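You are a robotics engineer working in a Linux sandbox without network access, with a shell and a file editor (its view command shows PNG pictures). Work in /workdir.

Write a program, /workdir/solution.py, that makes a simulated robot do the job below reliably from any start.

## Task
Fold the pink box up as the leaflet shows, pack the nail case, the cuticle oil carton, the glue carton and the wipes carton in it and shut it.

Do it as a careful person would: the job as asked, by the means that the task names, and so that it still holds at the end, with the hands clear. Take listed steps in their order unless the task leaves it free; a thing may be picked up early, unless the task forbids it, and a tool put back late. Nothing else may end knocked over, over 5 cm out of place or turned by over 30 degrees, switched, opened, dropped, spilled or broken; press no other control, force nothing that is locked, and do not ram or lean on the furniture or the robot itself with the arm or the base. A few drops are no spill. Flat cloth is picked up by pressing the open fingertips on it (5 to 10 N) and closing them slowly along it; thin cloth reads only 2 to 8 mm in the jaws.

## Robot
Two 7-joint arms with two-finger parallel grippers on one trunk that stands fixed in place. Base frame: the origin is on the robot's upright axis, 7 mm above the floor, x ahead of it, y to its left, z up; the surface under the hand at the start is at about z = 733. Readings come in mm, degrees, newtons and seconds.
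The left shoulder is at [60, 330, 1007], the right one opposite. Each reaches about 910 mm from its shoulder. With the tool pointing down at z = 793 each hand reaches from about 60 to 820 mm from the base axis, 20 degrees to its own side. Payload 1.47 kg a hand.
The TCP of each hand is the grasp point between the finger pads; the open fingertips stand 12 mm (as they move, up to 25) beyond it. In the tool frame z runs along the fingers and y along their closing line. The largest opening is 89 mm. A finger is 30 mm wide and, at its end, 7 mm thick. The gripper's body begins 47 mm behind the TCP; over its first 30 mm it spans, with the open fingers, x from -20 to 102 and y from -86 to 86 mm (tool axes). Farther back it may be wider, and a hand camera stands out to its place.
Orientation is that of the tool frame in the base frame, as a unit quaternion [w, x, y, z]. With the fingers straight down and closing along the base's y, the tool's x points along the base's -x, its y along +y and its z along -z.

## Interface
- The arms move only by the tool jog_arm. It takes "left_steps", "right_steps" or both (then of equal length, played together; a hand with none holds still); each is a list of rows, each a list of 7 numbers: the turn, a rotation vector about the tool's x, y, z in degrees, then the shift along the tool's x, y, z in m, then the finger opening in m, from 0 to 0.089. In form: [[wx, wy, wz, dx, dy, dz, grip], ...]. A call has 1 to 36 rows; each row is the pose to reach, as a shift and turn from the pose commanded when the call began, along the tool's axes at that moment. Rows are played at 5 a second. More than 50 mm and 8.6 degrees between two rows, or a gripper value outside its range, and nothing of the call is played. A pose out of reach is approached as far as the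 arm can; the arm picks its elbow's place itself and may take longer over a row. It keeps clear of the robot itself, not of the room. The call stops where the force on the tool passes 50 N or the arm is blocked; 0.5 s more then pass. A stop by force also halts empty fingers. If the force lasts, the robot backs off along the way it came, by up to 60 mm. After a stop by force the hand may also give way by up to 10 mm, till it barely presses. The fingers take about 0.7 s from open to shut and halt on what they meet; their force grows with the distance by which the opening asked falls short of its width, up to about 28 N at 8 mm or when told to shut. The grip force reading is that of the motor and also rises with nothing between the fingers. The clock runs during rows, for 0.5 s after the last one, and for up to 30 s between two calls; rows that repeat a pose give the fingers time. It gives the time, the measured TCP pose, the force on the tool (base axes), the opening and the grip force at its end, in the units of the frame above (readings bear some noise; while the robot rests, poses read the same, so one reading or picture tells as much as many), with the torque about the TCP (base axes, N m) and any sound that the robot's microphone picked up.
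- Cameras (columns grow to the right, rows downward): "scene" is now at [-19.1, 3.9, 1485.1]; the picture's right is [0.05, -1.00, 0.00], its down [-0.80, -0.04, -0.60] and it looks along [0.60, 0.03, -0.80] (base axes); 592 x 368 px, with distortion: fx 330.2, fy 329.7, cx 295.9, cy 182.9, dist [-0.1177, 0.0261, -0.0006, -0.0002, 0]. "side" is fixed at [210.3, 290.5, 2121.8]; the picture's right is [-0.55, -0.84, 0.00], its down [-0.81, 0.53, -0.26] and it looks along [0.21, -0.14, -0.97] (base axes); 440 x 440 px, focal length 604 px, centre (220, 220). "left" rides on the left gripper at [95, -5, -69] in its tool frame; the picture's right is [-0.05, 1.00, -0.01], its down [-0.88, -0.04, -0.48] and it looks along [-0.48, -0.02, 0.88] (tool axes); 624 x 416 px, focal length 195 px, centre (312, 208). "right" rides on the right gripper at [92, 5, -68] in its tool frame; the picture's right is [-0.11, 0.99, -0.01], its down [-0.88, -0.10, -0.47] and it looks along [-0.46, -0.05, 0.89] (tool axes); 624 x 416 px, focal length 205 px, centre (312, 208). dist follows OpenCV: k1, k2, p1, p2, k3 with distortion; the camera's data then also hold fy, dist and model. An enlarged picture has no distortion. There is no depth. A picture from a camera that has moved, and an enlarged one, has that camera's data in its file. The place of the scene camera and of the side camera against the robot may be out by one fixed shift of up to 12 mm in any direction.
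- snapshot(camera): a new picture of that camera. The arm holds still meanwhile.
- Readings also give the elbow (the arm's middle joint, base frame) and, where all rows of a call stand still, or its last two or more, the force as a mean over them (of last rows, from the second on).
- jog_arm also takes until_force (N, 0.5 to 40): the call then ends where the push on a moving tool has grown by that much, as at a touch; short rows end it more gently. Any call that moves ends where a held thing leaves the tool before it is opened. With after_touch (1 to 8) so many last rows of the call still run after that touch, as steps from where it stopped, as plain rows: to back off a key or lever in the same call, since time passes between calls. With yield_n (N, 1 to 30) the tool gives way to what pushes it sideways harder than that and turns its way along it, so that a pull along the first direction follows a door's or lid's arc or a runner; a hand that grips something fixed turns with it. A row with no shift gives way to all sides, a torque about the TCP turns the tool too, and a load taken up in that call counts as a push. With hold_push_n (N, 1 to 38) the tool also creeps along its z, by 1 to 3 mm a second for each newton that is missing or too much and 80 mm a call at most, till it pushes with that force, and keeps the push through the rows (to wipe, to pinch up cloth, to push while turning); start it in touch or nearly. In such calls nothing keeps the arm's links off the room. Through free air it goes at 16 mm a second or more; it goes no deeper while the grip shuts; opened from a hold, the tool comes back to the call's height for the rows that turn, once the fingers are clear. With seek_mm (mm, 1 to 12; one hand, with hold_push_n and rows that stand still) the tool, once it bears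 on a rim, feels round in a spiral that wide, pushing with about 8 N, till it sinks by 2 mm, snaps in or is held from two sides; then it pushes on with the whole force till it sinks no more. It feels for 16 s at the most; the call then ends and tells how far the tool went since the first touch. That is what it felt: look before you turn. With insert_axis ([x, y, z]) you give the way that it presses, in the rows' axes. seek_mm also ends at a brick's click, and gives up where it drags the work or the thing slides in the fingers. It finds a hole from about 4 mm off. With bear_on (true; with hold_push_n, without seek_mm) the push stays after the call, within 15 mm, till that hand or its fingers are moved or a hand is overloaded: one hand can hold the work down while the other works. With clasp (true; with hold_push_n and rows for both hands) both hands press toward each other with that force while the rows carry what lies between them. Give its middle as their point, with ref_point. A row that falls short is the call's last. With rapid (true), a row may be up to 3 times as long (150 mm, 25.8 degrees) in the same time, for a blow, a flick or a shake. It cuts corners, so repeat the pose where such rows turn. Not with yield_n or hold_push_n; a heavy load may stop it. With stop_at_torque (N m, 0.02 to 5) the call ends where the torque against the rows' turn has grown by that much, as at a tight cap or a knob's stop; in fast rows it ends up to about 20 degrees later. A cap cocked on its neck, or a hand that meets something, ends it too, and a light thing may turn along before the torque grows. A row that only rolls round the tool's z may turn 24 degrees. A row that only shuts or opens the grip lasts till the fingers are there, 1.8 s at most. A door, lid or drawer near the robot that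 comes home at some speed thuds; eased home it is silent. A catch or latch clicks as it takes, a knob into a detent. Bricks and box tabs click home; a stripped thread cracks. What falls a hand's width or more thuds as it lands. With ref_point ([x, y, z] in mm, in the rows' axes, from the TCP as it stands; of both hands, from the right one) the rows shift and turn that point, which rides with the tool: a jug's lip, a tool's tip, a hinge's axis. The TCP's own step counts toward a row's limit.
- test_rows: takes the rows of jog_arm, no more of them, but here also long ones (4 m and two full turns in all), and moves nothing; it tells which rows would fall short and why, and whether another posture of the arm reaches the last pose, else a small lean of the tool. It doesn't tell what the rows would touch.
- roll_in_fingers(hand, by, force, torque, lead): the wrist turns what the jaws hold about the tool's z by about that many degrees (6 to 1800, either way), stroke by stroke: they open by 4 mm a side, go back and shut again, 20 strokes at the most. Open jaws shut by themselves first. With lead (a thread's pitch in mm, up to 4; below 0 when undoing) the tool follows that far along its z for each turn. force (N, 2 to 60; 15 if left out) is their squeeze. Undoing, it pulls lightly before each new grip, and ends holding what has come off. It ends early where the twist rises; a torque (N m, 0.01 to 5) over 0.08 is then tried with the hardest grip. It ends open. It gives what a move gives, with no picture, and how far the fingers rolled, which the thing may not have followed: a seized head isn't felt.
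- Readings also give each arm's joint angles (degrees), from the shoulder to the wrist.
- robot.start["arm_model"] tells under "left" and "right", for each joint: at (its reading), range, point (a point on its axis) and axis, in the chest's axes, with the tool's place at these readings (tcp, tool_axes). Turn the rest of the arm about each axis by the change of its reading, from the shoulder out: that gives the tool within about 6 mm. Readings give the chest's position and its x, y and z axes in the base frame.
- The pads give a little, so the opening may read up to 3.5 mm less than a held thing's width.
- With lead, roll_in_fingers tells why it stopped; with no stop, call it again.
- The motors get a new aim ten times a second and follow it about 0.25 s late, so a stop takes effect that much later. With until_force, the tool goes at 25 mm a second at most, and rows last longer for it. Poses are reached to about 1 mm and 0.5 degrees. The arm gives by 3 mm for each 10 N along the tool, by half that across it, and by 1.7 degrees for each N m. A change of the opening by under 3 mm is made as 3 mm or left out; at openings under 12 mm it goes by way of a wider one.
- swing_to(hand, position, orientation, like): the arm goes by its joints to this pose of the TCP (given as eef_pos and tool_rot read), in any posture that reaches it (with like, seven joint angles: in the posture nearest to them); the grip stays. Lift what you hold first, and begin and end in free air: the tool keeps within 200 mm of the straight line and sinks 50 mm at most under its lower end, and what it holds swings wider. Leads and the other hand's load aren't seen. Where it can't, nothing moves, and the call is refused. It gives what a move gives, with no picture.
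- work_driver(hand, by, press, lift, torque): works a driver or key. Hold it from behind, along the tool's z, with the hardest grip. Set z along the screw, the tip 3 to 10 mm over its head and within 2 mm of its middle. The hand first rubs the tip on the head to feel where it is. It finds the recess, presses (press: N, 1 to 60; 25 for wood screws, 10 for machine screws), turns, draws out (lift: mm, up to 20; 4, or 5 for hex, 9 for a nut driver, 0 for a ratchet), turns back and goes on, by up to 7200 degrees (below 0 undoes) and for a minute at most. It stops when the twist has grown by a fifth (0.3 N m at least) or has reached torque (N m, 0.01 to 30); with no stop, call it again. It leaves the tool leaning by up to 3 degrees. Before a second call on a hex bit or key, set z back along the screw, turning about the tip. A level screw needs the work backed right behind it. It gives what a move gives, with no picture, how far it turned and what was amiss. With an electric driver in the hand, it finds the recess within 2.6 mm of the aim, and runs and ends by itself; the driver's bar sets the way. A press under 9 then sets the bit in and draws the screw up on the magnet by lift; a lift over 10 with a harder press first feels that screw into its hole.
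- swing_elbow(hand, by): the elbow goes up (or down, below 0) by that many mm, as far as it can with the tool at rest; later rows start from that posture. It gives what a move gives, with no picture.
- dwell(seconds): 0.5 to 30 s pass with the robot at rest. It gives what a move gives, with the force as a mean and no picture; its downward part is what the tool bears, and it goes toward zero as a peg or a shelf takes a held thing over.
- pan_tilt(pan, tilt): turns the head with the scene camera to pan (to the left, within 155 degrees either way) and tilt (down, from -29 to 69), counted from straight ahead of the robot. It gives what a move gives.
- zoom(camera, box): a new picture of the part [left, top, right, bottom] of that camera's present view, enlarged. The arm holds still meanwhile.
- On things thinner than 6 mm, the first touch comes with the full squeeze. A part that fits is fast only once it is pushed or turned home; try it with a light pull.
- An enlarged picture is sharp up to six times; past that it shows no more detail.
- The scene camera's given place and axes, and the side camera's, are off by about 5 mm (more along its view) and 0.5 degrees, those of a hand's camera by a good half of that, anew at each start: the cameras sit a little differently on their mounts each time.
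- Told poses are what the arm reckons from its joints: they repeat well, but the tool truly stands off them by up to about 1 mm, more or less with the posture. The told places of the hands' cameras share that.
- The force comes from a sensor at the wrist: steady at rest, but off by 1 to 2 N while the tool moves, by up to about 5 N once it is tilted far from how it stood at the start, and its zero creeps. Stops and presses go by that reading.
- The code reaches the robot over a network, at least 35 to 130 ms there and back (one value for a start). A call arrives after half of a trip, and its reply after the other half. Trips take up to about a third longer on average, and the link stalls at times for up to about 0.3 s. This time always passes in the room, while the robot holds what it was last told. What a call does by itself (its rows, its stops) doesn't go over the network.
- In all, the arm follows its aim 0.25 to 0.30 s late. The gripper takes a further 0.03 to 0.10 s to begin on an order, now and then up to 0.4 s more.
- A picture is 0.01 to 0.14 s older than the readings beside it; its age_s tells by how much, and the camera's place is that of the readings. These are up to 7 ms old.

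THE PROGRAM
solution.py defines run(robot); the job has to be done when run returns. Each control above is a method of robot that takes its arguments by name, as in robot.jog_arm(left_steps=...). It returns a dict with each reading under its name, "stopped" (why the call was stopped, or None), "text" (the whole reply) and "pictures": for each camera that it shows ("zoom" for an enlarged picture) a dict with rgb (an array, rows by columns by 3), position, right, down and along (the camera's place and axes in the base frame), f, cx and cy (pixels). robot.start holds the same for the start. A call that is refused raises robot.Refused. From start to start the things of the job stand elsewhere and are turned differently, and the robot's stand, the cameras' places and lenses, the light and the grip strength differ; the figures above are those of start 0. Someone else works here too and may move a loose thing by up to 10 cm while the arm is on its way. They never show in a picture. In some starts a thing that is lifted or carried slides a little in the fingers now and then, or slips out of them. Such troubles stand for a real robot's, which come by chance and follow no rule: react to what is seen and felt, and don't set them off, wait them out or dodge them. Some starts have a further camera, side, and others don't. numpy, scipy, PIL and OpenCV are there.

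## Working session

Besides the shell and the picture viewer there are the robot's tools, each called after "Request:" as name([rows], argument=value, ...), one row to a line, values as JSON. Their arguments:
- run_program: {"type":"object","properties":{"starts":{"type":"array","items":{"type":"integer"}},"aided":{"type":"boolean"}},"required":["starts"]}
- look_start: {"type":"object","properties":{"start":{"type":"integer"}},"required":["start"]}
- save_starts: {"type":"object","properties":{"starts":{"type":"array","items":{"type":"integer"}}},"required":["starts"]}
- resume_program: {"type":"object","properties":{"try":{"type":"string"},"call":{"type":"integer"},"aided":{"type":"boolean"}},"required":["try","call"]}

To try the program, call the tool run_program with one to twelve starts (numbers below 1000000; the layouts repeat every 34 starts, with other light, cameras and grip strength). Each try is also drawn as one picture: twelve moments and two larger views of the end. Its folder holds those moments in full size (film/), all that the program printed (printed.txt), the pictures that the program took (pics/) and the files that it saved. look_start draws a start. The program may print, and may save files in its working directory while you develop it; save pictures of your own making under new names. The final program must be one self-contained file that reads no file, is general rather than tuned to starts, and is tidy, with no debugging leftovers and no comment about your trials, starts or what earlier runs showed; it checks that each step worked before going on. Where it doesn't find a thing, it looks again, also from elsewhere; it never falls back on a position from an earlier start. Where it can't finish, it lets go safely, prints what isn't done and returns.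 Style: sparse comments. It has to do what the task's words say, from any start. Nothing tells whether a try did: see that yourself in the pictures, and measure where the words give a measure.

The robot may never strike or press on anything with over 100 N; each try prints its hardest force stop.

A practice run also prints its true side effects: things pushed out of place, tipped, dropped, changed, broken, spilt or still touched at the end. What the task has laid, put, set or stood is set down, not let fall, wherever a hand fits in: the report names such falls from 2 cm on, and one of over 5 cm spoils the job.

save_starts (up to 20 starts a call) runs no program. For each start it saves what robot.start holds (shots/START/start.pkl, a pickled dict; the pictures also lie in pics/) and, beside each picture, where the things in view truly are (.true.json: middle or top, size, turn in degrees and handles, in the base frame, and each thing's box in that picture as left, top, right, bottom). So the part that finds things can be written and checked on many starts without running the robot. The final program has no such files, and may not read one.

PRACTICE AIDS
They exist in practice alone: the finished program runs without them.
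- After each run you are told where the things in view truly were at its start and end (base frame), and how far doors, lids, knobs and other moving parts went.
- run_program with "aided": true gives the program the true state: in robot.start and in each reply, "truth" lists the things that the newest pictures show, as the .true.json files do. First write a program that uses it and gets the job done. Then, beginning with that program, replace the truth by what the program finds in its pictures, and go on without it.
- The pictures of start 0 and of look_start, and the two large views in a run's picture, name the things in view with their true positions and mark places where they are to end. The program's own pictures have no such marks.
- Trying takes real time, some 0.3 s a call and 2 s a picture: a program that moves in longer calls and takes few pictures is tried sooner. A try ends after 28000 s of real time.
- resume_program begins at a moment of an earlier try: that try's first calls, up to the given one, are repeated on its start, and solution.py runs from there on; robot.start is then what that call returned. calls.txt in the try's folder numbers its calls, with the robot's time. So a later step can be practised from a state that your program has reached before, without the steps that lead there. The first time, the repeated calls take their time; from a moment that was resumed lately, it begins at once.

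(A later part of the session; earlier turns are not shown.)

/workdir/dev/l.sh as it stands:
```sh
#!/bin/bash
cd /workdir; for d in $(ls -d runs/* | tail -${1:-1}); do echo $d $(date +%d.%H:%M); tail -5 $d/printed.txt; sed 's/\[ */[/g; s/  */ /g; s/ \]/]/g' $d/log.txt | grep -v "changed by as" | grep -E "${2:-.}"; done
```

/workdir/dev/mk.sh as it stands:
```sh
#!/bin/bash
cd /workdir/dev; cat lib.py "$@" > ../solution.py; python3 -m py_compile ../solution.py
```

Request:
resume_program(try="060_start11", call=193, aided=true)

```text
start 11: the program ran to its end; ended at 509 s after 222 calls; force stops 0; side effects: none; picture: runs/063_start11/film.png
truly, at the start (base frame, mm): pink box middle [520.0, 112.0, 747.0], turned 9.0 degrees; nail case middle [590.0, -166.0, 759.0], turned -146.0 degrees; pink box inside top [520.0, 113.0, 749.0], turned 9.0 degrees; cuticle oil carton middle [641.0, -227.0, 761.0], turned 46.0 degrees; glue carton middle [682.0, -267.0, 759.0], turned -102.0 degrees; wipes carton middle [693.0, -352.0, 758.0], turned 16.0 degrees; pink box left side middle [411.0, 94.0, 747.0], turned to 0.0 degrees (shut 90.0, open 0.0); pink box left back ear middle [393.0, 208.0, 747.0], turned to 0.0 degrees (shut 90.0, open 0.0); pink box left front ear middle [430.0, -22.0, 747.0], turned to -0.0 degrees (shut 90.0, open 0.0); pink box back wall middle [502.0, 226.0, 747.0], turned to -0.0 degrees (shut 90.0, open 0.0); pink box front wall middle [539.0, -3.0, 747.0], turned to -0.0 degrees (shut 90.0, open 0.0); pink box wall top middle [543.0, -30.0, 747.0], turned to -0.0 degrees (shut 90.0, open 0.0); pink box right side middle [630.0, 129.0, 747.0], turned to 0.0 degrees (shut 90.0, open 0.0); pink box inner wall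 middle [547.0, -56.0, 747.0], turned to 0.0 degrees (shut 90.0, open 0.0); pink box right back ear middle [612.0, 243.0, 747.0], turned to 0.0 degrees (shut 90.0, open 0.0); pink box right front ear middle [648.0, 13.0, 747.0], turned to -0.0 degrees (shut 90.0, open 0.0)
truly, at the end (base frame, mm): pink box middle [518.0, 107.0, 747.0], turned 4.0 degrees; nail case middle [479.0, 142.0, 758.0], turned 5.0 degrees; pink box inside top [518.0, 109.0, 749.0], turned 4.0 degrees; cuticle oil carton middle [641.0, -227.0, 761.0], turned 46.0 degrees; glue carton middle [682.0, -267.0, 759.0], turned -102.0 degrees; wipes carton middle [693.0, -352.0, 758.0], turned 16.0 degrees; pink box left lid wing middle [423.0, 298.0, 838.0], turned to 93.6 degrees (shut 90.0, open 0.0); pink box lid flap middle [497.0, 386.0, 887.0], turned to 51.5 degrees (shut 90.0, open 0.0); pink box lid middle [503.0, 311.0, 821.0], turned to -1.4 degrees (shut 90.0, open 0.0); pink box left back ear middle [452.0, 190.0, 771.0], turned to 91.9 degrees (shut 90.0, open 0.0); pink box right lid wing middle [584.0, 310.0, 838.0], turned to 94.2 degrees (shut 90.0, open 0.0); pink box left side middle [432.0, 101.0, 771.0], turned to 90.2 degrees (shut 90.0, open 0.0); pink box back wall middle [510.0, 219.0, 761.0], turned to 34.0 degrees (shut 90.0, open 0.0); pink box wall top middle [524.0, 19.0, 796.0], turned to 82.7 degrees (shut 90.0, open 0.0); pink box right back ear middle [571.0, 200.0, 772.0], turned to 90.7 degrees (shut 90.0, open 0.0); pink box inner wall middle [524.0, 23.0, 772.0], turned to 96.3 degrees (shut 90.0, open 0.0)
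truly, parts that move: pink box left side turns from 90 (shut) to 0 (open) degrees: 0 at the start, 0 to 90.2 on the way, 90.2 at the end; pink box left back ear turns from 90 (shut) to 0 (open) degrees: 0 at the start, 0 to 92 on the way, 91.9 at the end; pink box left front ear turns from 90 (shut) to 0 (open) degrees: -0 at the start, -0 to 89.6 on the way, 89.6 at the end; pink box back wall turns from 90 (shut) to 0 (open) degrees: -0 at the start, -0 to 89.4 on the way, 34 at the end; pink box front wall turns from 90 (shut) to 0 (open) degrees: -0 at the start, -0 to 89.5 on the way, 89.4 at the end; pink box wall top turns from 90 (shut) to 0 (open) degrees: -0 at the start, -0 to 82.7 on the way, 82.7 at the end; pink box right side turns from 90 (shut) to 0 (open) degrees: 0 at the start, 0 to 88.8 on the way, 88.8 at the end; pink box inner wall turns from 90 (shut) to 0 (open) degrees: 0 at the start, 0 to 97.9 on the way, 96.3 at the end
```

```bash
cd /workdir && dev/l.sh 1 | cut -c1-150
```

```text
runs/063_start11 04.17:11
== wing[1] #193 t316
 look#203 [-0.1 0.1 0.] 0.4 moved 1 sup 0.75 cpu 0.2 RLW=94/94
== wing[-1] #203 t345
!! Trouble: the finger is caught on the wing
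 look#215 [1.1 -0.5 0.] -0.1 moved 2 sup 0.59 cpu 2.1 BW=27/29 LID=-4/-2
 look#229 [0.4 0.2 0.] 0.8 moved 1 sup 0.67 cpu 0.5 BW=75/76 LID=6/5
 look#232 [0.3 0.2 0.] 0.8 moved 0 sup 0.80 cpu 0.7 LLW=48/80
 look#235 [0.3 0.2 0.] 0.8 moved 0 sup 0.79 cpu 0.2 
 look#238 [0.3 0.2 0.] 0.8 moved 0 sup 0.79 cpu 0.2 
 stopped: stopped in row 22 (left hand): the held thing left the tool; the commanded pose is now the measured one
 stopped: stopped in row 3 (left hand): the held thing left the tool; the commanded pose is now the measured one
 look#248 [-0.1 0. 0.] 0.3 moved 1 sup 0.80 cpu 0.2 LLW=91/94
== flap #248 t416
 look#254 [1.1 0.1 0.] 0.6 moved 0 sup 0.87 cpu 0.2 BW=34/35 LID=1/-0 LF=52/52
== find_items #254 t429
!! Trouble: the wipes carton is nowhere in sight
!! Trouble: the wipes carton is nowhere in sight
 see#312 wipe [-3.2 5.5 -0.8 8.7 4.]
== draw_near #317 t446
 look#326 [0.7 0.1 0.] 0.4 moved 11 sup 0.73 cpu 0.4 
== pack['nail case'] #326 t461
!! Trouble: the nail case is not where it was expected
 see#367 wipe [-5.4 5. -0.3 13. 2.7]
!! Trouble: the nail case is nowhere in sight
!! Trouble: the nail case is nowhere in sight
!! Trouble: the wipes carton is nowhere in sight
!! Not done: pack the nail case; pack the cuticle oil carton; pack the glue carton; pack the wipes carton; shut the lid; move the hands clear
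```

```bash
cd /workdir && ls && wc -l src/*.py && cat src/mk.sh src/rs.sh
```

```text
__pycache__
dev
pics
runs
shots
solution.py
src
start0
v
  346 src/1_motion.py
  111 src/2_model.py
  164 src/3_vision.py
   83 src/4_eyes.py
  111 src/5_table.py
   82 src/6_items.py
  362 src/7_fold.py
  339 src/8_lid.py
   40 src/9_run.py
   11 src/dev_e.py
   70 src/dev_rec.py
 1719 total
#!/bin/bash
cd /workdir/src; cat [0-9]_*.py "$@" > ../solution.py; python3 -m py_compile ../solution.py
#!/bin/bash
# rs.sh TRY CALL [steps]: logging build that resumes
/workdir/src/mk.sh dev_rec.py; echo "RESUME=('$1',$2); UPTO=${3:-None}" >> /workdir/solution.py
```

```bash
cd /workdir && cat src/1_motion.py src/2_model.py
```

```text
"""Fold the post box as the leaflet shows, pack the four items and shut it.

Lengths are in mm, angles in degrees and forces in N. The box frame has its origin on the
table under the middle of the base, u towards the far side wall and v towards the lid.
"""
import contextlib
import itertools
import re

import cv2
import numpy as np
from scipy import ndimage, optimize
from scipy.spatial.transform import Rotation

X, Y, Z = np.eye(3)
OPEN = 88.8
PAD = 15.0
NAIL = 4.2
WRIST = 245.0


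class Failed(Exception):
    """A step did not work."""


def vec(*values):
    return np.array(values, float)


def norm(v):
    return np.linalg.norm(v, axis=-1)


def unit(v):
    return v / norm(v)[..., None]


def sincos(angle):
    return np.sin(np.radians(angle)), np.cos(np.radians(angle))


def heading(v):
    return np.degrees(np.arctan2(v[1], v[0]))


def wrap(angle, period=360):
    return (angle + period / 2) % period - period / 2


def rotvec(degrees):
    return cv2.Rodrigues(np.radians(degrees))[0]


def rot(axis, angle):
    return rotvec(unit(axis) * angle)


def turn_between(a, b):
    return Rotation.from_matrix(a.T @ b).as_rotvec(degrees=True)


def frame(z, x):
    z = unit(z)
    x = unit(x - z * (x @ z))
    return np.column_stack([x, np.cross(z, x), z])


def grid(a, b):
    return np.stack(np.meshgrid(a, b, indexing='ij'), -1).astype(float)


def lifted(points, z):
    points = np.asarray(points, float)
    return np.concatenate([points, np.full(points.shape[:-1] + (1,), z)], -1)


def tip(opening):
    """How far the fingertips stand beyond the TCP."""
    return np.sqrt(55 ** 2 - (opening / 2 - 9) ** 2) - 29.9


def lowest(R):
    """From the TCP to the lowest point of the shut fingertips."""
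    down = -np.sign(R[2]) * (abs(R[2]) > 0.03)
    return R @ vec(PAD * down[0], NAIL * down[1], tip(0))


# ---------------------------------------------------------------- arms

class Chain:
    """Kinematics of one arm."""

    GAINS = vec(1500, 1500, 1000, 1000, 1000, 800, 800)

    def __init__(self, start, name):
        model = start['arm_model'][name]
        chest, origin = np.array(start['chest axes']).T, vec(*start['chest position'])
        self.zero = vec(*model['at'])
        self.low, self.high = np.array(model['range']).T
        self.points = np.array(model['point']) @ chest.T + origin
        self.axes = unit(np.array(model['axis']) @ chest.T)
        self.tcp = chest @ model['tcp'] + origin
        self.tool = Rotation.from_matrix(chest @ np.array(model['tool_axes']).T).as_matrix()
        self.shoulder = vec(*self.points[0, :2], self.points[1, 2])

    def forward(self, joints):
        R, shift, points, axes = np.eye(3), np.zeros(3), [], []
        for point, axis, angle in zip(self.points, self.axes, joints - self.zero):
            points.append(R @ point + shift)
            axes.append(R @ axis)
            R = R @ rotvec(axis * angle)
            shift = points[-1] - R @ point
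        return R @ self.tcp + shift, R @ self.tool, np.array(points), np.array(axes)

    def descend(self, p, R, joints):
        for k in range(60):
            p0, R0, points, axes = self.forward(joints)
            error = np.r_[(p - p0) / 300, np.radians(R0 @ turn_between(R0, R))]
            J = np.vstack([np.cross(axes, p0 - points).T / 300, axes.T])
            inverse = J.T @ np.linalg.inv(J @ J.T + (1e-4 + 0.02 * error @ error) * np.eye(6))
            elbow_up = np.eye(7)[2] * np.radians(-0.2 * joints[2]) * (k < 50)
            step = inverse @ (error - J @ elbow_up) + elbow_up
            if norm(error) < 1e-3 and abs(step).max() < 2e-3:
                break
            joints = joints + np.degrees(step) * min(1, 0.4 / abs(step).max())
            joints = np.clip(joints, self.low + 2, self.high - 2)
        return 1000 * norm(error) + abs(joints[2]) + 0.2 * abs(joints[4]), joints

    def solve(self, p, R):
        """Joint angles of the elbow-up posture at this pose."""
        base = heading(p - WRIST * R[:, 2] - self.shoulder) * self.axes[0, 2]
        tries = [self.descend(p, R, vec(base, 10, 0, 80, 0, 70, roll)) for roll in (0, -120, 120)]
        return min(tries, key=lambda t: t[0])[1]

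    def stretch(self, p, R):
        """By how much the pose is beyond easy reach; below 0 within it."""
        arm = p - WRIST * R[:, 2] - self.shoulder
        return np.hypot(arm @ R[:, 2], norm(np.cross(arm, R[:, 2])) - 76) - 635

    def ease(self, p, R, *rest):
        """Lean the hand about its fingertips until the pose is within reach."""
        axis = np.cross(R[:, 2], p - WRIST * R[:, 2] - self.shoulder)
        for lean in range(41):
            leant = rot(axis, lean) @ R
            moved = p + 22 * (R - leant)[:, 2]
            if self.stretch(moved, leant) < 0:
                break
        return (moved, leant, *rest)

    def compliance(self, joints):
        """How far the fingertips give for each newton."""
        p, R, points, axes = self.forward(joints)
        J = np.cross(axes, p + 20 * R[:, 2] - points).T
        return J @ np.diag(0.001 / self.GAINS) @ J.T + R @ np.diag([0.15, 0.15, 0.3]) @ R.T


class Hand:
    """One arm.

    A waypoint is (position, orientation, opening); what is left out stays as it is.
    A bare number between waypoints sets the length of the rows that follow.
    """

    def __init__(self, rig, name):
        self.rig, self.name = rig, name
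        self.chain = Chain(rig.reply, name)
        self.aim = (self.pos, self.R, self.opening)
        self.press = None

    def read(self, key):
        return np.array(self.rig.reply[f'{self.name}_{key}'], float)

    @property
    def pos(self):
        return self.read('eef_pos')

    @property
    def R(self):
        return Rotation.from_quat(np.roll(self.read('tool_rot'), -1)).as_matrix()

    @property
    def opening(self):
        return float(self.read('opening'))

    @property
    def force(self):
        return self.read('mean force' if f'{self.name}_mean force' in self.rig.reply else 'wrist_force')

    @property
    def give(self):
        return self.chain.compliance(self.read('joint angles'))

    def spheres(self):
        """The arm's rough shape, as rows of centre and radius."""
        joints = self.chain.forward(self.read('joint angles'))[2]
        p, (x, y, z), half = self.pos, self.R.T, self.opening / 2
        links = [(joints[0], joints[3], 70), (joints[3], joints[5], 70), (p - 90 * z, p - 260 * z, 50)]
        links += [(p + s * (half + 6) * y + 6 * z, p + s * (half + 18) * y - 45 * z, 19) for s in (-1, 1)]
        return np.vstack([lifted(np.linspace(a, b, 7), radius) for a, b, radius in links])

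    def sync(self):
        self.aim = (self.pos, self.R, self.aim[2])

    def miss(self):
        """How far the hand is from its aim, beyond what its load explains."""
        return max(norm(self.aim[0] - self.pos), 1.6 * norm(turn_between(self.aim[1], self.R))) - norm(self.force)

    def rows(self, way, turn=8.4):
        poses, last, step = [], self.aim, 40
        for point in way:
            if np.isscalar(point):
                step = point
                continue
            p, R, opening = (old if new is None else new for old, new in itertools.zip_longest(last, point))
            spin = turn_between(last[1], R)
            count = int(np.ceil(max(norm(p - last[0]) / step, norm(spin) / turn, 1) - 1e-6))
            before = last[2] if min(last[2], opening) >= 12 else opening
            for k in np.arange(1, count + 1) / count:
                poses.append((last[0] + k * (p - last[0]), last[1] @ rotvec(k * spin), before + k * (opening - before)))
            last = poses[-1]
        return poses

    def move(self, *way, turn=8.4, **options):
        return self.rig.play({self: self.rows(way, turn)}, **options)

    def shift(self, by, step=25, **options):
        return self.move(step, (self.aim[0] + by,), **options)

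    def route(self, p, R, opening=None):
        """A straight way to the pose that rolls the wrist within its range."""
        if norm(turn_between(self.aim[1], R)) < 60:
            return [(p, R, opening)]
        now, goal = self.read('joint angles'), self.chain.solve(p, R)
        halfway = self.chain.forward((now + goal) / 2)[1]
        halfway = frame(self.aim[1][:, 2] + R[:, 2], halfway[:, 0])
        return [((self.aim[0] + p) / 2, halfway, opening), (p, R, opening)]

    def fly(self, p, R, opening=None, over=0, **options):
        """Rise to the height `over`, cross and come down to the pose."""
        here = self.aim[0]
        way = [(vec(*here[:2], over),)] * int(here[2] < over - 1)
        way += self.route(vec(*p[:2], max(p[2], over)), R, opening)
        way = [(vec(*w[0][:2], max(w[0][2], over)), *w[1:]) for w in way]
        return self.move(*way, *[(), 25, (p,)] * int(p[2] < over - 1), **options)

    def swing(self, p, R):
        self.rig.call('swing_to', hand=self.name, position=p.tolist(),
                      orientation=np.roll(Rotation.from_matrix(R).as_quat(), 1).tolist(),
                      like=self.chain.solve(p, R).tolist())
        self.sync()

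    def bear_on(self, p, force):
        self.press = self.give @ Z * -force
        self.move(15, (p + 8 * Z,), (), 3, (p,), (), 5, (p + self.press,))
        self.move((), (), (), hold_push_n=force, bear_on=True, insert_axis=(-Z @ self.aim[1]).tolist())

    def let_go(self):
        if self.press is not None:
            press, self.press = self.press, None
            self.aim = (self.pos + press, *self.aim[1:])
            self.move(8, (self.pos - 0.1 * press,), (self.pos - 0.1 * press + 10 * Z,))
            self.sync()

    def meet_edge(self, p, out, push, depth):
        """Land beside a flat edge and push against it; tell how far from p it was felt.

        Where no table lies beside the edge, the finger goes `depth` below the table's level.
        """
        beside = p + 5 * out
        self.move(15, (beside + 8 * Z,), (beside + 4 * Z,))
        idle = self.force
        for below in (1, 2.2, 3.4):
            self.move(2, (beside - below * Z,))
            landed = self.force[2] - idle[2] > 1.5
            if landed:
                break
        else:
            self.move(2, (beside - depth * Z,))
        give = self.give
        self.shift(-7.5 * out, 3)
        for _ in range(9):
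            force = self.force - idle
            if force @ out > 0.88 * push:
                return self.aim[0] + give @ force - p
            if (p - self.pos) @ out > 13:
                break
            rise = (force[2] - 2.5) * landed
            change = give @ (out * max(1.3 * (force @ out - push), -9) + Z * rise)
            self.shift(vec(*change[:2], min(change[2], give[2, 2] * rise)), 3)
        raise Failed("the card's edge was not felt")


class Rig:
    """The robot, its latest readings and its two hands."""

    def __init__(self, robot):
        self.robot, self.reply = robot, robot.start
        self.left, self.right = self.hands = Hand(self, 'left'), Hand(self, 'right')
        self.clicks = 0

    def call(self, control, **arguments):
        try:
            self.reply = getattr(self.robot, control)(**arguments)
        except self.robot.Refused as refusal:
            raise Failed(refusal) from None
        self.clicks += ''.join(re.findall('heard:.*', self.reply['text'])).count('click')
        return self.reply['stopped']

    def wait(self, seconds):
        self.call('dwell', seconds=seconds)

    def play(self, poses, carrying=False, **options):
        """Play poses for one or both hands; tell whether a touch or a slip ended them."""
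        total, done = max(map(len, poses.values())), 0
        while done < total:
            count, steps = min(36, total - done), {}
            for hand, rows in poses.items():
                p0, R0, _ = hand.aim
                rows = [rows[min(k, len(rows) - 1)] for k in range(done, done + count)]
                steps[hand.name + '_steps'] = [
                    np.r_[turn_between(R0, R), (p - p0) @ R0 / 1000, np.clip(opening, 0, 89) / 1000].tolist()
                    for p, R, opening in rows]
                hand.aim = rows[-1]
            why = self.call('jog_arm', **steps, **options)
            for hand in poses:
                if why or 'hold_push_n' in options:
                    hand.sync()
                elif (miss := hand.miss()) > 2:
                    hand.sync()
                    if miss > 12:
                        raise Failed(f'the {hand.name} arm fell short')
            if why and 'left the tool' in why:
                if carrying:
                    return True
                row = re.search(r'row (\d+)', why)
                count = max(1, int(row.group(1)) - 1) if row else 1
            elif why and 'until_force' in options and 'its limit' not in why:
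                return True
            elif why:
                raise Failed(why)
            done += count
        return False

    def together(self, left, right):
        self.play({self.left: self.left.rows(left), self.right: self.right.rows(right)})


# ---------------------------------------------------------------- the box

CARD = 3.0
SIDE_U, WALL_V, EAR_V, LID_V, WING_U, FLAP_V = 86.5, 91.5, 88.2, 139.5, 82.0, 312.4
SIDE_END, FRONT_END, FLAP_END = 134.8, -192.9, 351.4


class Panel:
    """A convex piece of the flat blank, hinged to its parent."""

    def __init__(self, parent, hinge, out, outline):
        self.parent, self.hinge = parent, vec(*hinge, CARD / 2)
        self.axis = np.cross(vec(*out, 0), Z)
        self.outline = a = np.array(outline, float)
        b = np.roll(a, -1, 0)
        normals = unit((b - a)[:, ::-1] * (1, -1))
        normals *= np.sign(((a - a.mean(0)) * normals).sum(1))[:, None]
        self.normals = np.vstack([Z, -Z, lifted(normals, 0)])
        self.offsets = np.r_[CARD, 0, (normals * a).sum(1)]
        marks = [(np.r_[p + (q - p) * k, z], np.r_[unit(q - p), 0])
                 for p, q in zip(a, b) for z in (0, CARD)
                 for k in np.linspace(0, 1, int(norm(q - p) / 5) + 2)[1:-1]]
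        self.marks, self.tangents = map(np.array, zip(*marks))


def strip(v0, half0, v1, half1):
    return [(-half0, v0), (half0, v0), (half1, v1), (-half1, v1)]


def cut_blank():
    panels = {
        'base': Panel(None, (0, 0), (0, 1), strip(-WALL_V, SIDE_U, WALL_V, SIDE_U)),
        'front': Panel('base', (0, -WALL_V), (0, -1), strip(-WALL_V, 88, -LID_V, 88)),
        'top': Panel('front', (0, -LID_V), (0, -1), strip(-LID_V, 84, -146.4, 84)),
        'inner': Panel('top', (0, -146.4), (0, -1), strip(-146.4, 84, FRONT_END, 80.5)),
        'back': Panel('base', (0, WALL_V), (0, 1), strip(WALL_V, SIDE_U, LID_V, SIDE_U)),
        'lid': Panel('back', (0, LID_V), (0, 1), strip(LID_V, WING_U, FLAP_V, WING_U)),
        'flap': Panel('lid', (0, FLAP_V), (0, 1), strip(FLAP_V, 77, FLAP_END, 65.5))}
    for s in (-1, 1):
        side = [(SIDE_U, -EAR_V), (SIDE_END, -EAR_V), (SIDE_END, EAR_V), (SIDE_U, EAR_V)]
        wing = [(WING_U, 145.3), (96, 151.3), (109, 164.5), (122, 190), (122, 290.2), (WING_U, 305.2)]
        panels['side', s] = Panel('base', (s * SIDE_U, 0), (s, 0), vec(*side) * (s, 1))
        panels['wing', s] = Panel('lid', (s * WING_U, 0), (s, 0), vec(*wing) * (s, 1))
        for t, end in ((-1, 148), (1, 143.5)):
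            ear = [(89.8, EAR_V), (132.9, EAR_V), (132.9, end - 19.5), (123, end), (89.8, end)]
            panels['ear', s, t] = Panel(('side', s), (0, t * EAR_V), (0, t), vec(*ear) * (s, t))
    return panels


PANELS = cut_blank()


class Box:
    """Where the box is, and how far each panel is folded."""

    def __init__(self, origin, yaw, angles=None):
        self.origin, self.yaw, self.R = origin, yaw, rot(Z, yaw)
        self.u, self.v = self.R.T[:2]
        self.angles = dict(angles or dict.fromkeys(PANELS, 0.0))

    def at(self, *point):
        return self.origin + self.R @ vec(*point)

    def local(self, points):
        return (points - self.origin) @ self.R

    def folded(self, angles):
        return Box(self.origin, self.yaw, {**self.angles, **angles})

    def frames(self):
        frames = {None: (self.R, self.origin)}
        for name, panel in PANELS.items():
            R, shift = frames[panel.parent]
            fold = R @ rotvec(panel.axis * self.angles[name])
            frames[name] = fold, shift + (R - fold) @ panel.hinge
        del frames[None]
        return frames

    def corners(self):
        return [lifted(PANELS[name].outline, CARD / 2) @ R.T + shift for name, (R, shift) in self.frames().items()]

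    def cast(self, eye, targets):
        """For each ray: the share of the way at which it meets the card, and whether on a pink face."""
        depth, pink = np.full(len(targets), np.inf), np.zeros(len(targets), bool)
        for name, (R, shift) in self.frames().items():
            normals = PANELS[name].normals @ R.T
            rate = (targets - eye) @ normals.T + 1e-12
            share = (PANELS[name].offsets - normals @ (eye - shift)) / rate
            entries = np.where(rate < 0, share, 0)
            entry = entries.max(1)
            hit = (entry < np.where(rate > 0, share, np.inf).min(1)) & (entry < depth)
            depth[hit], pink[hit] = entry[hit], entries.argmax(1)[hit] < 2
        return depth, pink

    def borders(self, eye, names):
        """Visible points where a pink face ends: panel number, point and tangent in the blank."""
        frames = self.frames()
        number = np.concatenate([np.full(len(PANELS[n].marks), list(PANELS).index(n)) for n in names])
        marks = np.vstack([PANELS[n].marks for n in names])
        tangents = np.vstack([PANELS[n].tangents for n in names])
        points = self.place(number, marks, frames)
        aside = 0.6 * unit(np.cross(self.place(number, marks + tangents, frames) - points, points - eye))
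        depth, pink = (a.reshape(3, -1) for a in self.cast(eye, np.vstack([points, points + aside, points - aside])))
        seen = ((1 - depth[0]) * norm(points - eye) < 0.5) & (pink[1] != pink[2])
        return number[seen], marks[seen], (tangents * np.where(pink[1], 1, -1)[:, None])[seen]

    def place(self, number, marks, frames):
        turns, shifts = map(np.array, zip(*frames.values()))
        return np.einsum('nij,nj->ni', turns[number], marks) + shifts[number]
```

```bash
cd /workdir && cat src/6_items.py src/9_run.py src/dev_rec.py
```

```text
# ---------------------------------------------------------------- the items

class Item:
    """A thing to pack. What shows of it is a block of one colour; `rim` is the clear case round that."""

    BLOCK = np.array(list(itertools.product((-0.5, 0.5), (-0.5, 0.5), (0, 1))))
    COMPASS = np.array(sincos(np.arange(0, 360, 12)))
    CELL = 1.25

    def __init__(self, name, tint, usual, slot, foot=3, rim=(0, 0)):
        self.name, self.tint, self.slot, self.rim = name, tint, slot, rim
        self.usual = vec(*usual, foot)
        self.centre = self.yaw = self.length = self.width = None
        self.packed = False

    def corners(self):
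        return self.centre + self.BLOCK[::2] * (self.length, self.width, 0) @ rot(Z, self.yaw).T

    def distance(self, points):
        local = abs((points - self.centre) @ rot(Z, self.yaw))[..., :2]
        return (local - vec(self.length, self.width) / 2).max(-1)

    def outlines(self, view, around, span):
        """Patches of the item's colour and about its size, as they fall on the table's plane."""
        steps = np.arange(-span, span, self.CELL)
        pixels = view.project(around + lifted(grid(steps, steps), 0))
        colour = view.sample(view.colour, pixels)
        mask = (self.tint(*np.moveaxis(colour, -1, 0)) > colour.max(-1) + 0.1) & view.shows(pixels)
        mask = cv2.morphologyEx(np.uint8(mask), cv2.MORPH_OPEN, cv2.getStructuringElement(cv2.MORPH_CROSS, (3, 3)))
        labels, _ = ndimage.label(cv2.dilate(mask, cv2.getStructuringElement(cv2.MORPH_ELLIPSE, (11, 11))))
        for number, window in enumerate(ndimage.find_objects(labels), 1):
            cells = np.argwhere((labels[window] == number) & mask[window]) + [w.start for w in window]
            hull = cv2.convexHull(np.float32(steps[cells] + around[:2]))[:, 0]
            width, length = sorted(cv2.minAreaRect(hull)[1]) / self.usual[1::-1]
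            if 0.6 < length < 2 and 0.5 < width < 3.5 and len(cells) > 130:
                yield hull

    def fit(self, sights, level):
        """The block (x, y, yaw, length, width, height, foot) that casts these outlines."""
        def misses(x):
            block = vec(*x[:2], level + x[6]) + self.BLOCK * x[3:6] @ rot(Z, x[2]).T
            gaps = []
            for eye, hull in sights:
                cast = eye + (block - eye) * (level - eye[2]) / (block - eye)[:, 2:]
                gaps += list((hull @ self.COMPASS).max(0) - (cast[:, :2] @ self.COMPASS).max(0) + 0.3)
            gaps = np.array(gaps)
            hidden = np.sqrt(1 + np.where(gaps < 0, -gaps, 0.1 * gaps))
            return np.r_[0.5 * gaps / hidden, (x[3:] - self.usual) / (6, 4, 0.1 + self.usual[2] / 8, 2)]

        eye, hull = min(sights, key=lambda s: norm(s[0][:2] - s[1].mean(0)) / (s[0][2] - level))
        middle, _, yaw = cv2.minAreaRect(hull)
        fits = [optimize.least_squares(misses, np.r_[middle, yaw + turn, self.usual], max_nfev=30) for turn in (0, 90)]
        best = min(fits, key=lambda fit: fit.cost)
        return best.cost / len(sights), best.x

    def locate(self, views, around, span, needed=1):
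        """Find the item near a point of the table, in at least so many of the views."""
        outlines = [[(view.eye, hull) for hull in self.outlines(view, around, span)] for view in views]
        options = []
        for _, seed in itertools.chain(*outlines):
            sights = [sight for sights in outlines for sight in sights
                      if cv2.intersectConvexConvex(seed, sight[1])[0] > 250]
            if len(sights) >= needed:
                cost, x = self.fit(sights, around[2])
                options.append((cost + norm(x[:2] - around[:2]) / 20 - 5 * len(sights), cost, *x))
        options = [option for option in options if option[1] < 25]
        if options:
            x = vec(*min(options)[2:])
            self.centre, self.yaw = vec(*x[:2], around[2]), x[2]
            self.length, self.width = x[3:5] + self.rim
        return bool(options)


def things_to_pack():
    """Each with its colour, its usual size and its place (u, v, yaw) in the box."""
    return [Item('nail case', lambda r, g, b: (r - g - np.maximum(2.5 * (b - g), g - b)) / 0.13,
                 (62, 35, 0), (-35, 36, 90), foot=10, rim=(12, 14)),
            Item('cuticle oil carton', lambda r, g, b: (np.minimum(r, g) - b) / 0.19, (72, 26, 24), (-24, -40, 0)),
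            Item('glue carton', lambda r, g, b: np.minimum(b - r, 2.5 * (b - g)) / 0.17, (66, 22, 20), (35, 48, 0)),
            Item('wipes carton', lambda r, g, b: (g - np.maximum(r, b)) / 0.08, (60, 32, 18), (37, 0, 0))]


# ---------------------------------------------------------------- the job

class Job(Setup, Lid, Packing):
    def steps(self):
        ends = ((-1, 'near'), (1, 'far'))
        steps = [('find the box', self.survey), ('bring the box into reach', self.slide)]
        steps += [(f'fold up the {end} side wall', self.side, s) for s, end in ends]
        steps += [(f'fold in the {end} back ear', self.ear, s, 1) for s, end in ends[::-1]]
        steps += [(f'fold in the {end} front ear', self.ear, s, -1) for s, end in ends]
        steps += [('fold up the front wall', self.front_wall), ('roll the inner wall over', self.roll_over)]
        steps += [('fold up the back wall', self.raise_lid)]
        steps += [(f'fold in the {end} wing of the lid', self.wing, s) for s, end in ends[::-1]]
        steps += [('fold in the flap', self.flap), ('find the items', self.find_items)]
        steps += [('bring the box to the items', self.draw_near)]
        steps += [(f'pack the {item.name}', self.pack, item) for item in self.items]
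        return steps + [('shut the lid', self.shut), ('move the hands clear', self.park)]

    def attempt(self, step, *arguments):
        for self.retries in range(4):
            try:
                step(*arguments)
                return True
            except Failed as error:
                print('Trouble:', error)
                self.withdraw()
        return False

    def do(self, steps):
        for done, (_, *step) in enumerate(steps):
            if not self.attempt(*step):
                print('Not done:', '; '.join(title for title, *_ in steps[done:]))
                return
        print('The box is folded, packed and shut.')


def run(robot):
    job = Job(robot)
    job.do(job.steps())

import pickle,time
np.set_printoptions(precision=1,suppress=True,linewidth=200)
_log=open('log.txt','w')
def log(*a): print(*a,file=_log,flush=True)
class Rec:
    def __init__(s,robot):
        s.r=robot; s.start=robot.start; s.Refused=robot.Refused; s.f=open('rec.pkl','wb'); s.T={}; s.fresh={}; s.n=0; s.put('start',{},s.start)
    def put(s,name,kw,r):
        r['n']=s.n; pickle.dump((name,kw,r),s.f); s.f.flush()
        if r.get('truth'): s.fresh={t['name']:t for t in r['truth']}; s.T.update(s.fresh)
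        if r.get('stopped'): log('  stopped:',r['stopped'][:260])
    def __getattr__(s,name):
        def f(**kw):
            r=getattr(s.r,name)(**kw); s.n+=1; s.put(name,kw,r); return r
        return f
NAMES={'left side':('side',-1),'right side':('side',1),'left back ear':('ear',-1,1),'right back ear':('ear',1,1),'left front ear':('ear',-1,-1),'right front ear':('ear',1,-1),'front wall':'front','wall top':'top','inner wall':'inner','back wall':'back','lid':'lid','left lid wing':('wing',-1),'right lid wing':('wing',1),'lid flap':'flap'}
SH=lambda k:''.join(w[0] for w in k.upper().split()) if ' ' in k else 'LID'
_look=Eyes.look
def look(s,*g):
    t=time.process_time(); old=s.box; fit=_look(s,*g); r=s.rig.robot; b=s.box; T=r.T.get('pink box')
    a=' '.join(f"{SH(k)}={b.angles[n]:.0f}"+(f"/{r.T['pink box '+k]['now']:.0f}" if 'pink box '+k in r.T else '') for k,n in NAMES.items() if abs(b.angles[n]-old.angles[n])>2.5)
    e=(b.origin+1.5*Z-T['centre'],round(float(b.yaw-T['yaw']),1)) if T else (b.origin,round(float(b.yaw),1))
    if a or fit.support()<.55 or (T and (abs(e[0]).max()>1.2 or abs(e[1])>.7)) or norm(b.origin-old.origin)>2.5: log(f' look#{r.n}',*e,f'moved {norm(b.origin-old.origin):.0f} sup {fit.support():.2f} cpu {time.process_time()-t:.1f}',a)
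    return fit
Eyes.look=look
_loc=Item.locate
def locate(s,views,around,span,needed=1):
    ok=_loc(s,views,around,span,needed); t=REC.T.get(s.name)
    if ok and t:
        e=np.r_[(s.centre-t['centre'])@rot(Z,s.yaw)[:,:2],wrap(s.yaw-t['yaw']-90*(s.name[0]=='n'),180),s.length-max(t['size'][:2]),s.width-min(t['size'][:2])]
        if abs(e).max()>(3 if span<200 else 8): log(f' see#{REC.n}',s.name[:4],e)
    return ok
Item.locate=locate
_att=Job.attempt
def attempt(s,step,*a):
    k=[(x[1],x[2:]) for x in s.steps()].index((step,a)); n=REC.n; e=s.eyes
    log(f"== {step.__name__}{[getattr(x,'name',x) for x in a] or ''} #{n} t{s.rig.reply['time_s']:.0f}",*[int(v) for v in (*s.box.origin[:2],s.box.yaw)]*(step.__name__ in('slide','raise_lid','shut')))
    if k>1: pickle.dump(dict(k=k,start={x:s.rig.robot.start[x] for x in('arm_model',)},cams={x:(c.error,c.white) for x,c in e.cameras.items()},box=(s.box.origin,s.box.yaw,s.box.angles),scene=e.scene.data,table={**s.table.__dict__,'room':np.float16(s.table.room)},
        pinned=s.pinned and (s.pinned[0].name,s.pinned[1]),lid=s.lid_in_hand,settled=e.settled,hands=[(h.aim,h.press) for h in s.rig.hands],items=[{x:y for x,y in i.__dict__.items() if x in('centre','yaw','length','width','packed')} for i in s.items],T=REC.T),open(f'state{n}.pkl','wb'))
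    return _att(s,step,*a)
Job.attempt=attempt
_pr=print
def print(*a,**k): _pr(*a,**k) if k else log('!!',*a)
def resumed(robot,path,n):
    S=pickle.load(open(path,'rb')); robot.start.update(S['start']); robot.start['pictures']={'scene':S['scene']}; j=Job(REC); e=j.eyes; REC.n=n; REC.T={**S['T'],**REC.T}
    for x,c in e.cameras.items(): c.error,c.white=S['cams'][x]
    e.box=Box(*S['box']); e.scene=e.view('scene',S['scene']); j.table=Table.__new__(Table); j.table.__dict__=S['table']; j.table.room=np.float32(j.table.room); j.lid_in_hand=S['lid']; e.settled=S.get('settled',set())
    if S['k']>9: e.settle({'front':89.5,'top':82,'inner':97})
    j.pinned=S['pinned'] and (getattr(j,S['pinned'][0]),S['pinned'][1])
    for h,x in zip(j.rig.hands,S['hands']): h.aim,h.press=x
    for i,x in zip(j.items,S['items']): i.__dict__.update(x)
    return j,S['k']
RESUME=UPTO=None
def run(robot):
    global REC
    if RESUME and 'left_eef_pos' not in robot.start: robot.start.update(robot.dwell(seconds=0.5)); extra=1
    else: extra=0
    REC=Rec(robot)
    j,k=resumed(robot,f'/workdir/runs/{RESUME[0]}/state{RESUME[1]}.pkl',RESUME[1]+extra) if RESUME else (Job(REC),0)
    j.do(j.steps()[k:UPTO and k+UPTO])
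def begin(robot,tr,state,n):
    global REC
    if 'left_eef_pos' not in robot.start: robot.start.update(robot.dwell(seconds=0.5)); n+=1
    REC=Rec(robot); j,k=resumed(robot,f'/workdir/runs/{tr}/state{state}.pkl',n); T=REC.T
    if state!=n:
        j.eyes.box=Box(vec(*T['pink box']['centre'][:2],j.box.origin[2]),T['pink box']['yaw'],{**j.box.angles,**{v:T['pink box '+x]['now'] for x,v in NAMES.items() if 'pink box '+x in T}})
        for h in j.rig.hands: h.aim=(h.pos,h.R,h.opening*(h.opening>5))
    return j
def st(j,m,*k): log(m,*[f"{h.name[0]} {np.int32(j.box.local(h.pos).round())} g{h.opening:.0f}/{float(h.read('gripper_force')):.0f} F{np.int32((h.force@j.box.R).round())}" for h in j.rig.hands],*['%.0f'%REC.T['pink box '+x]['now'] for x in k])
```

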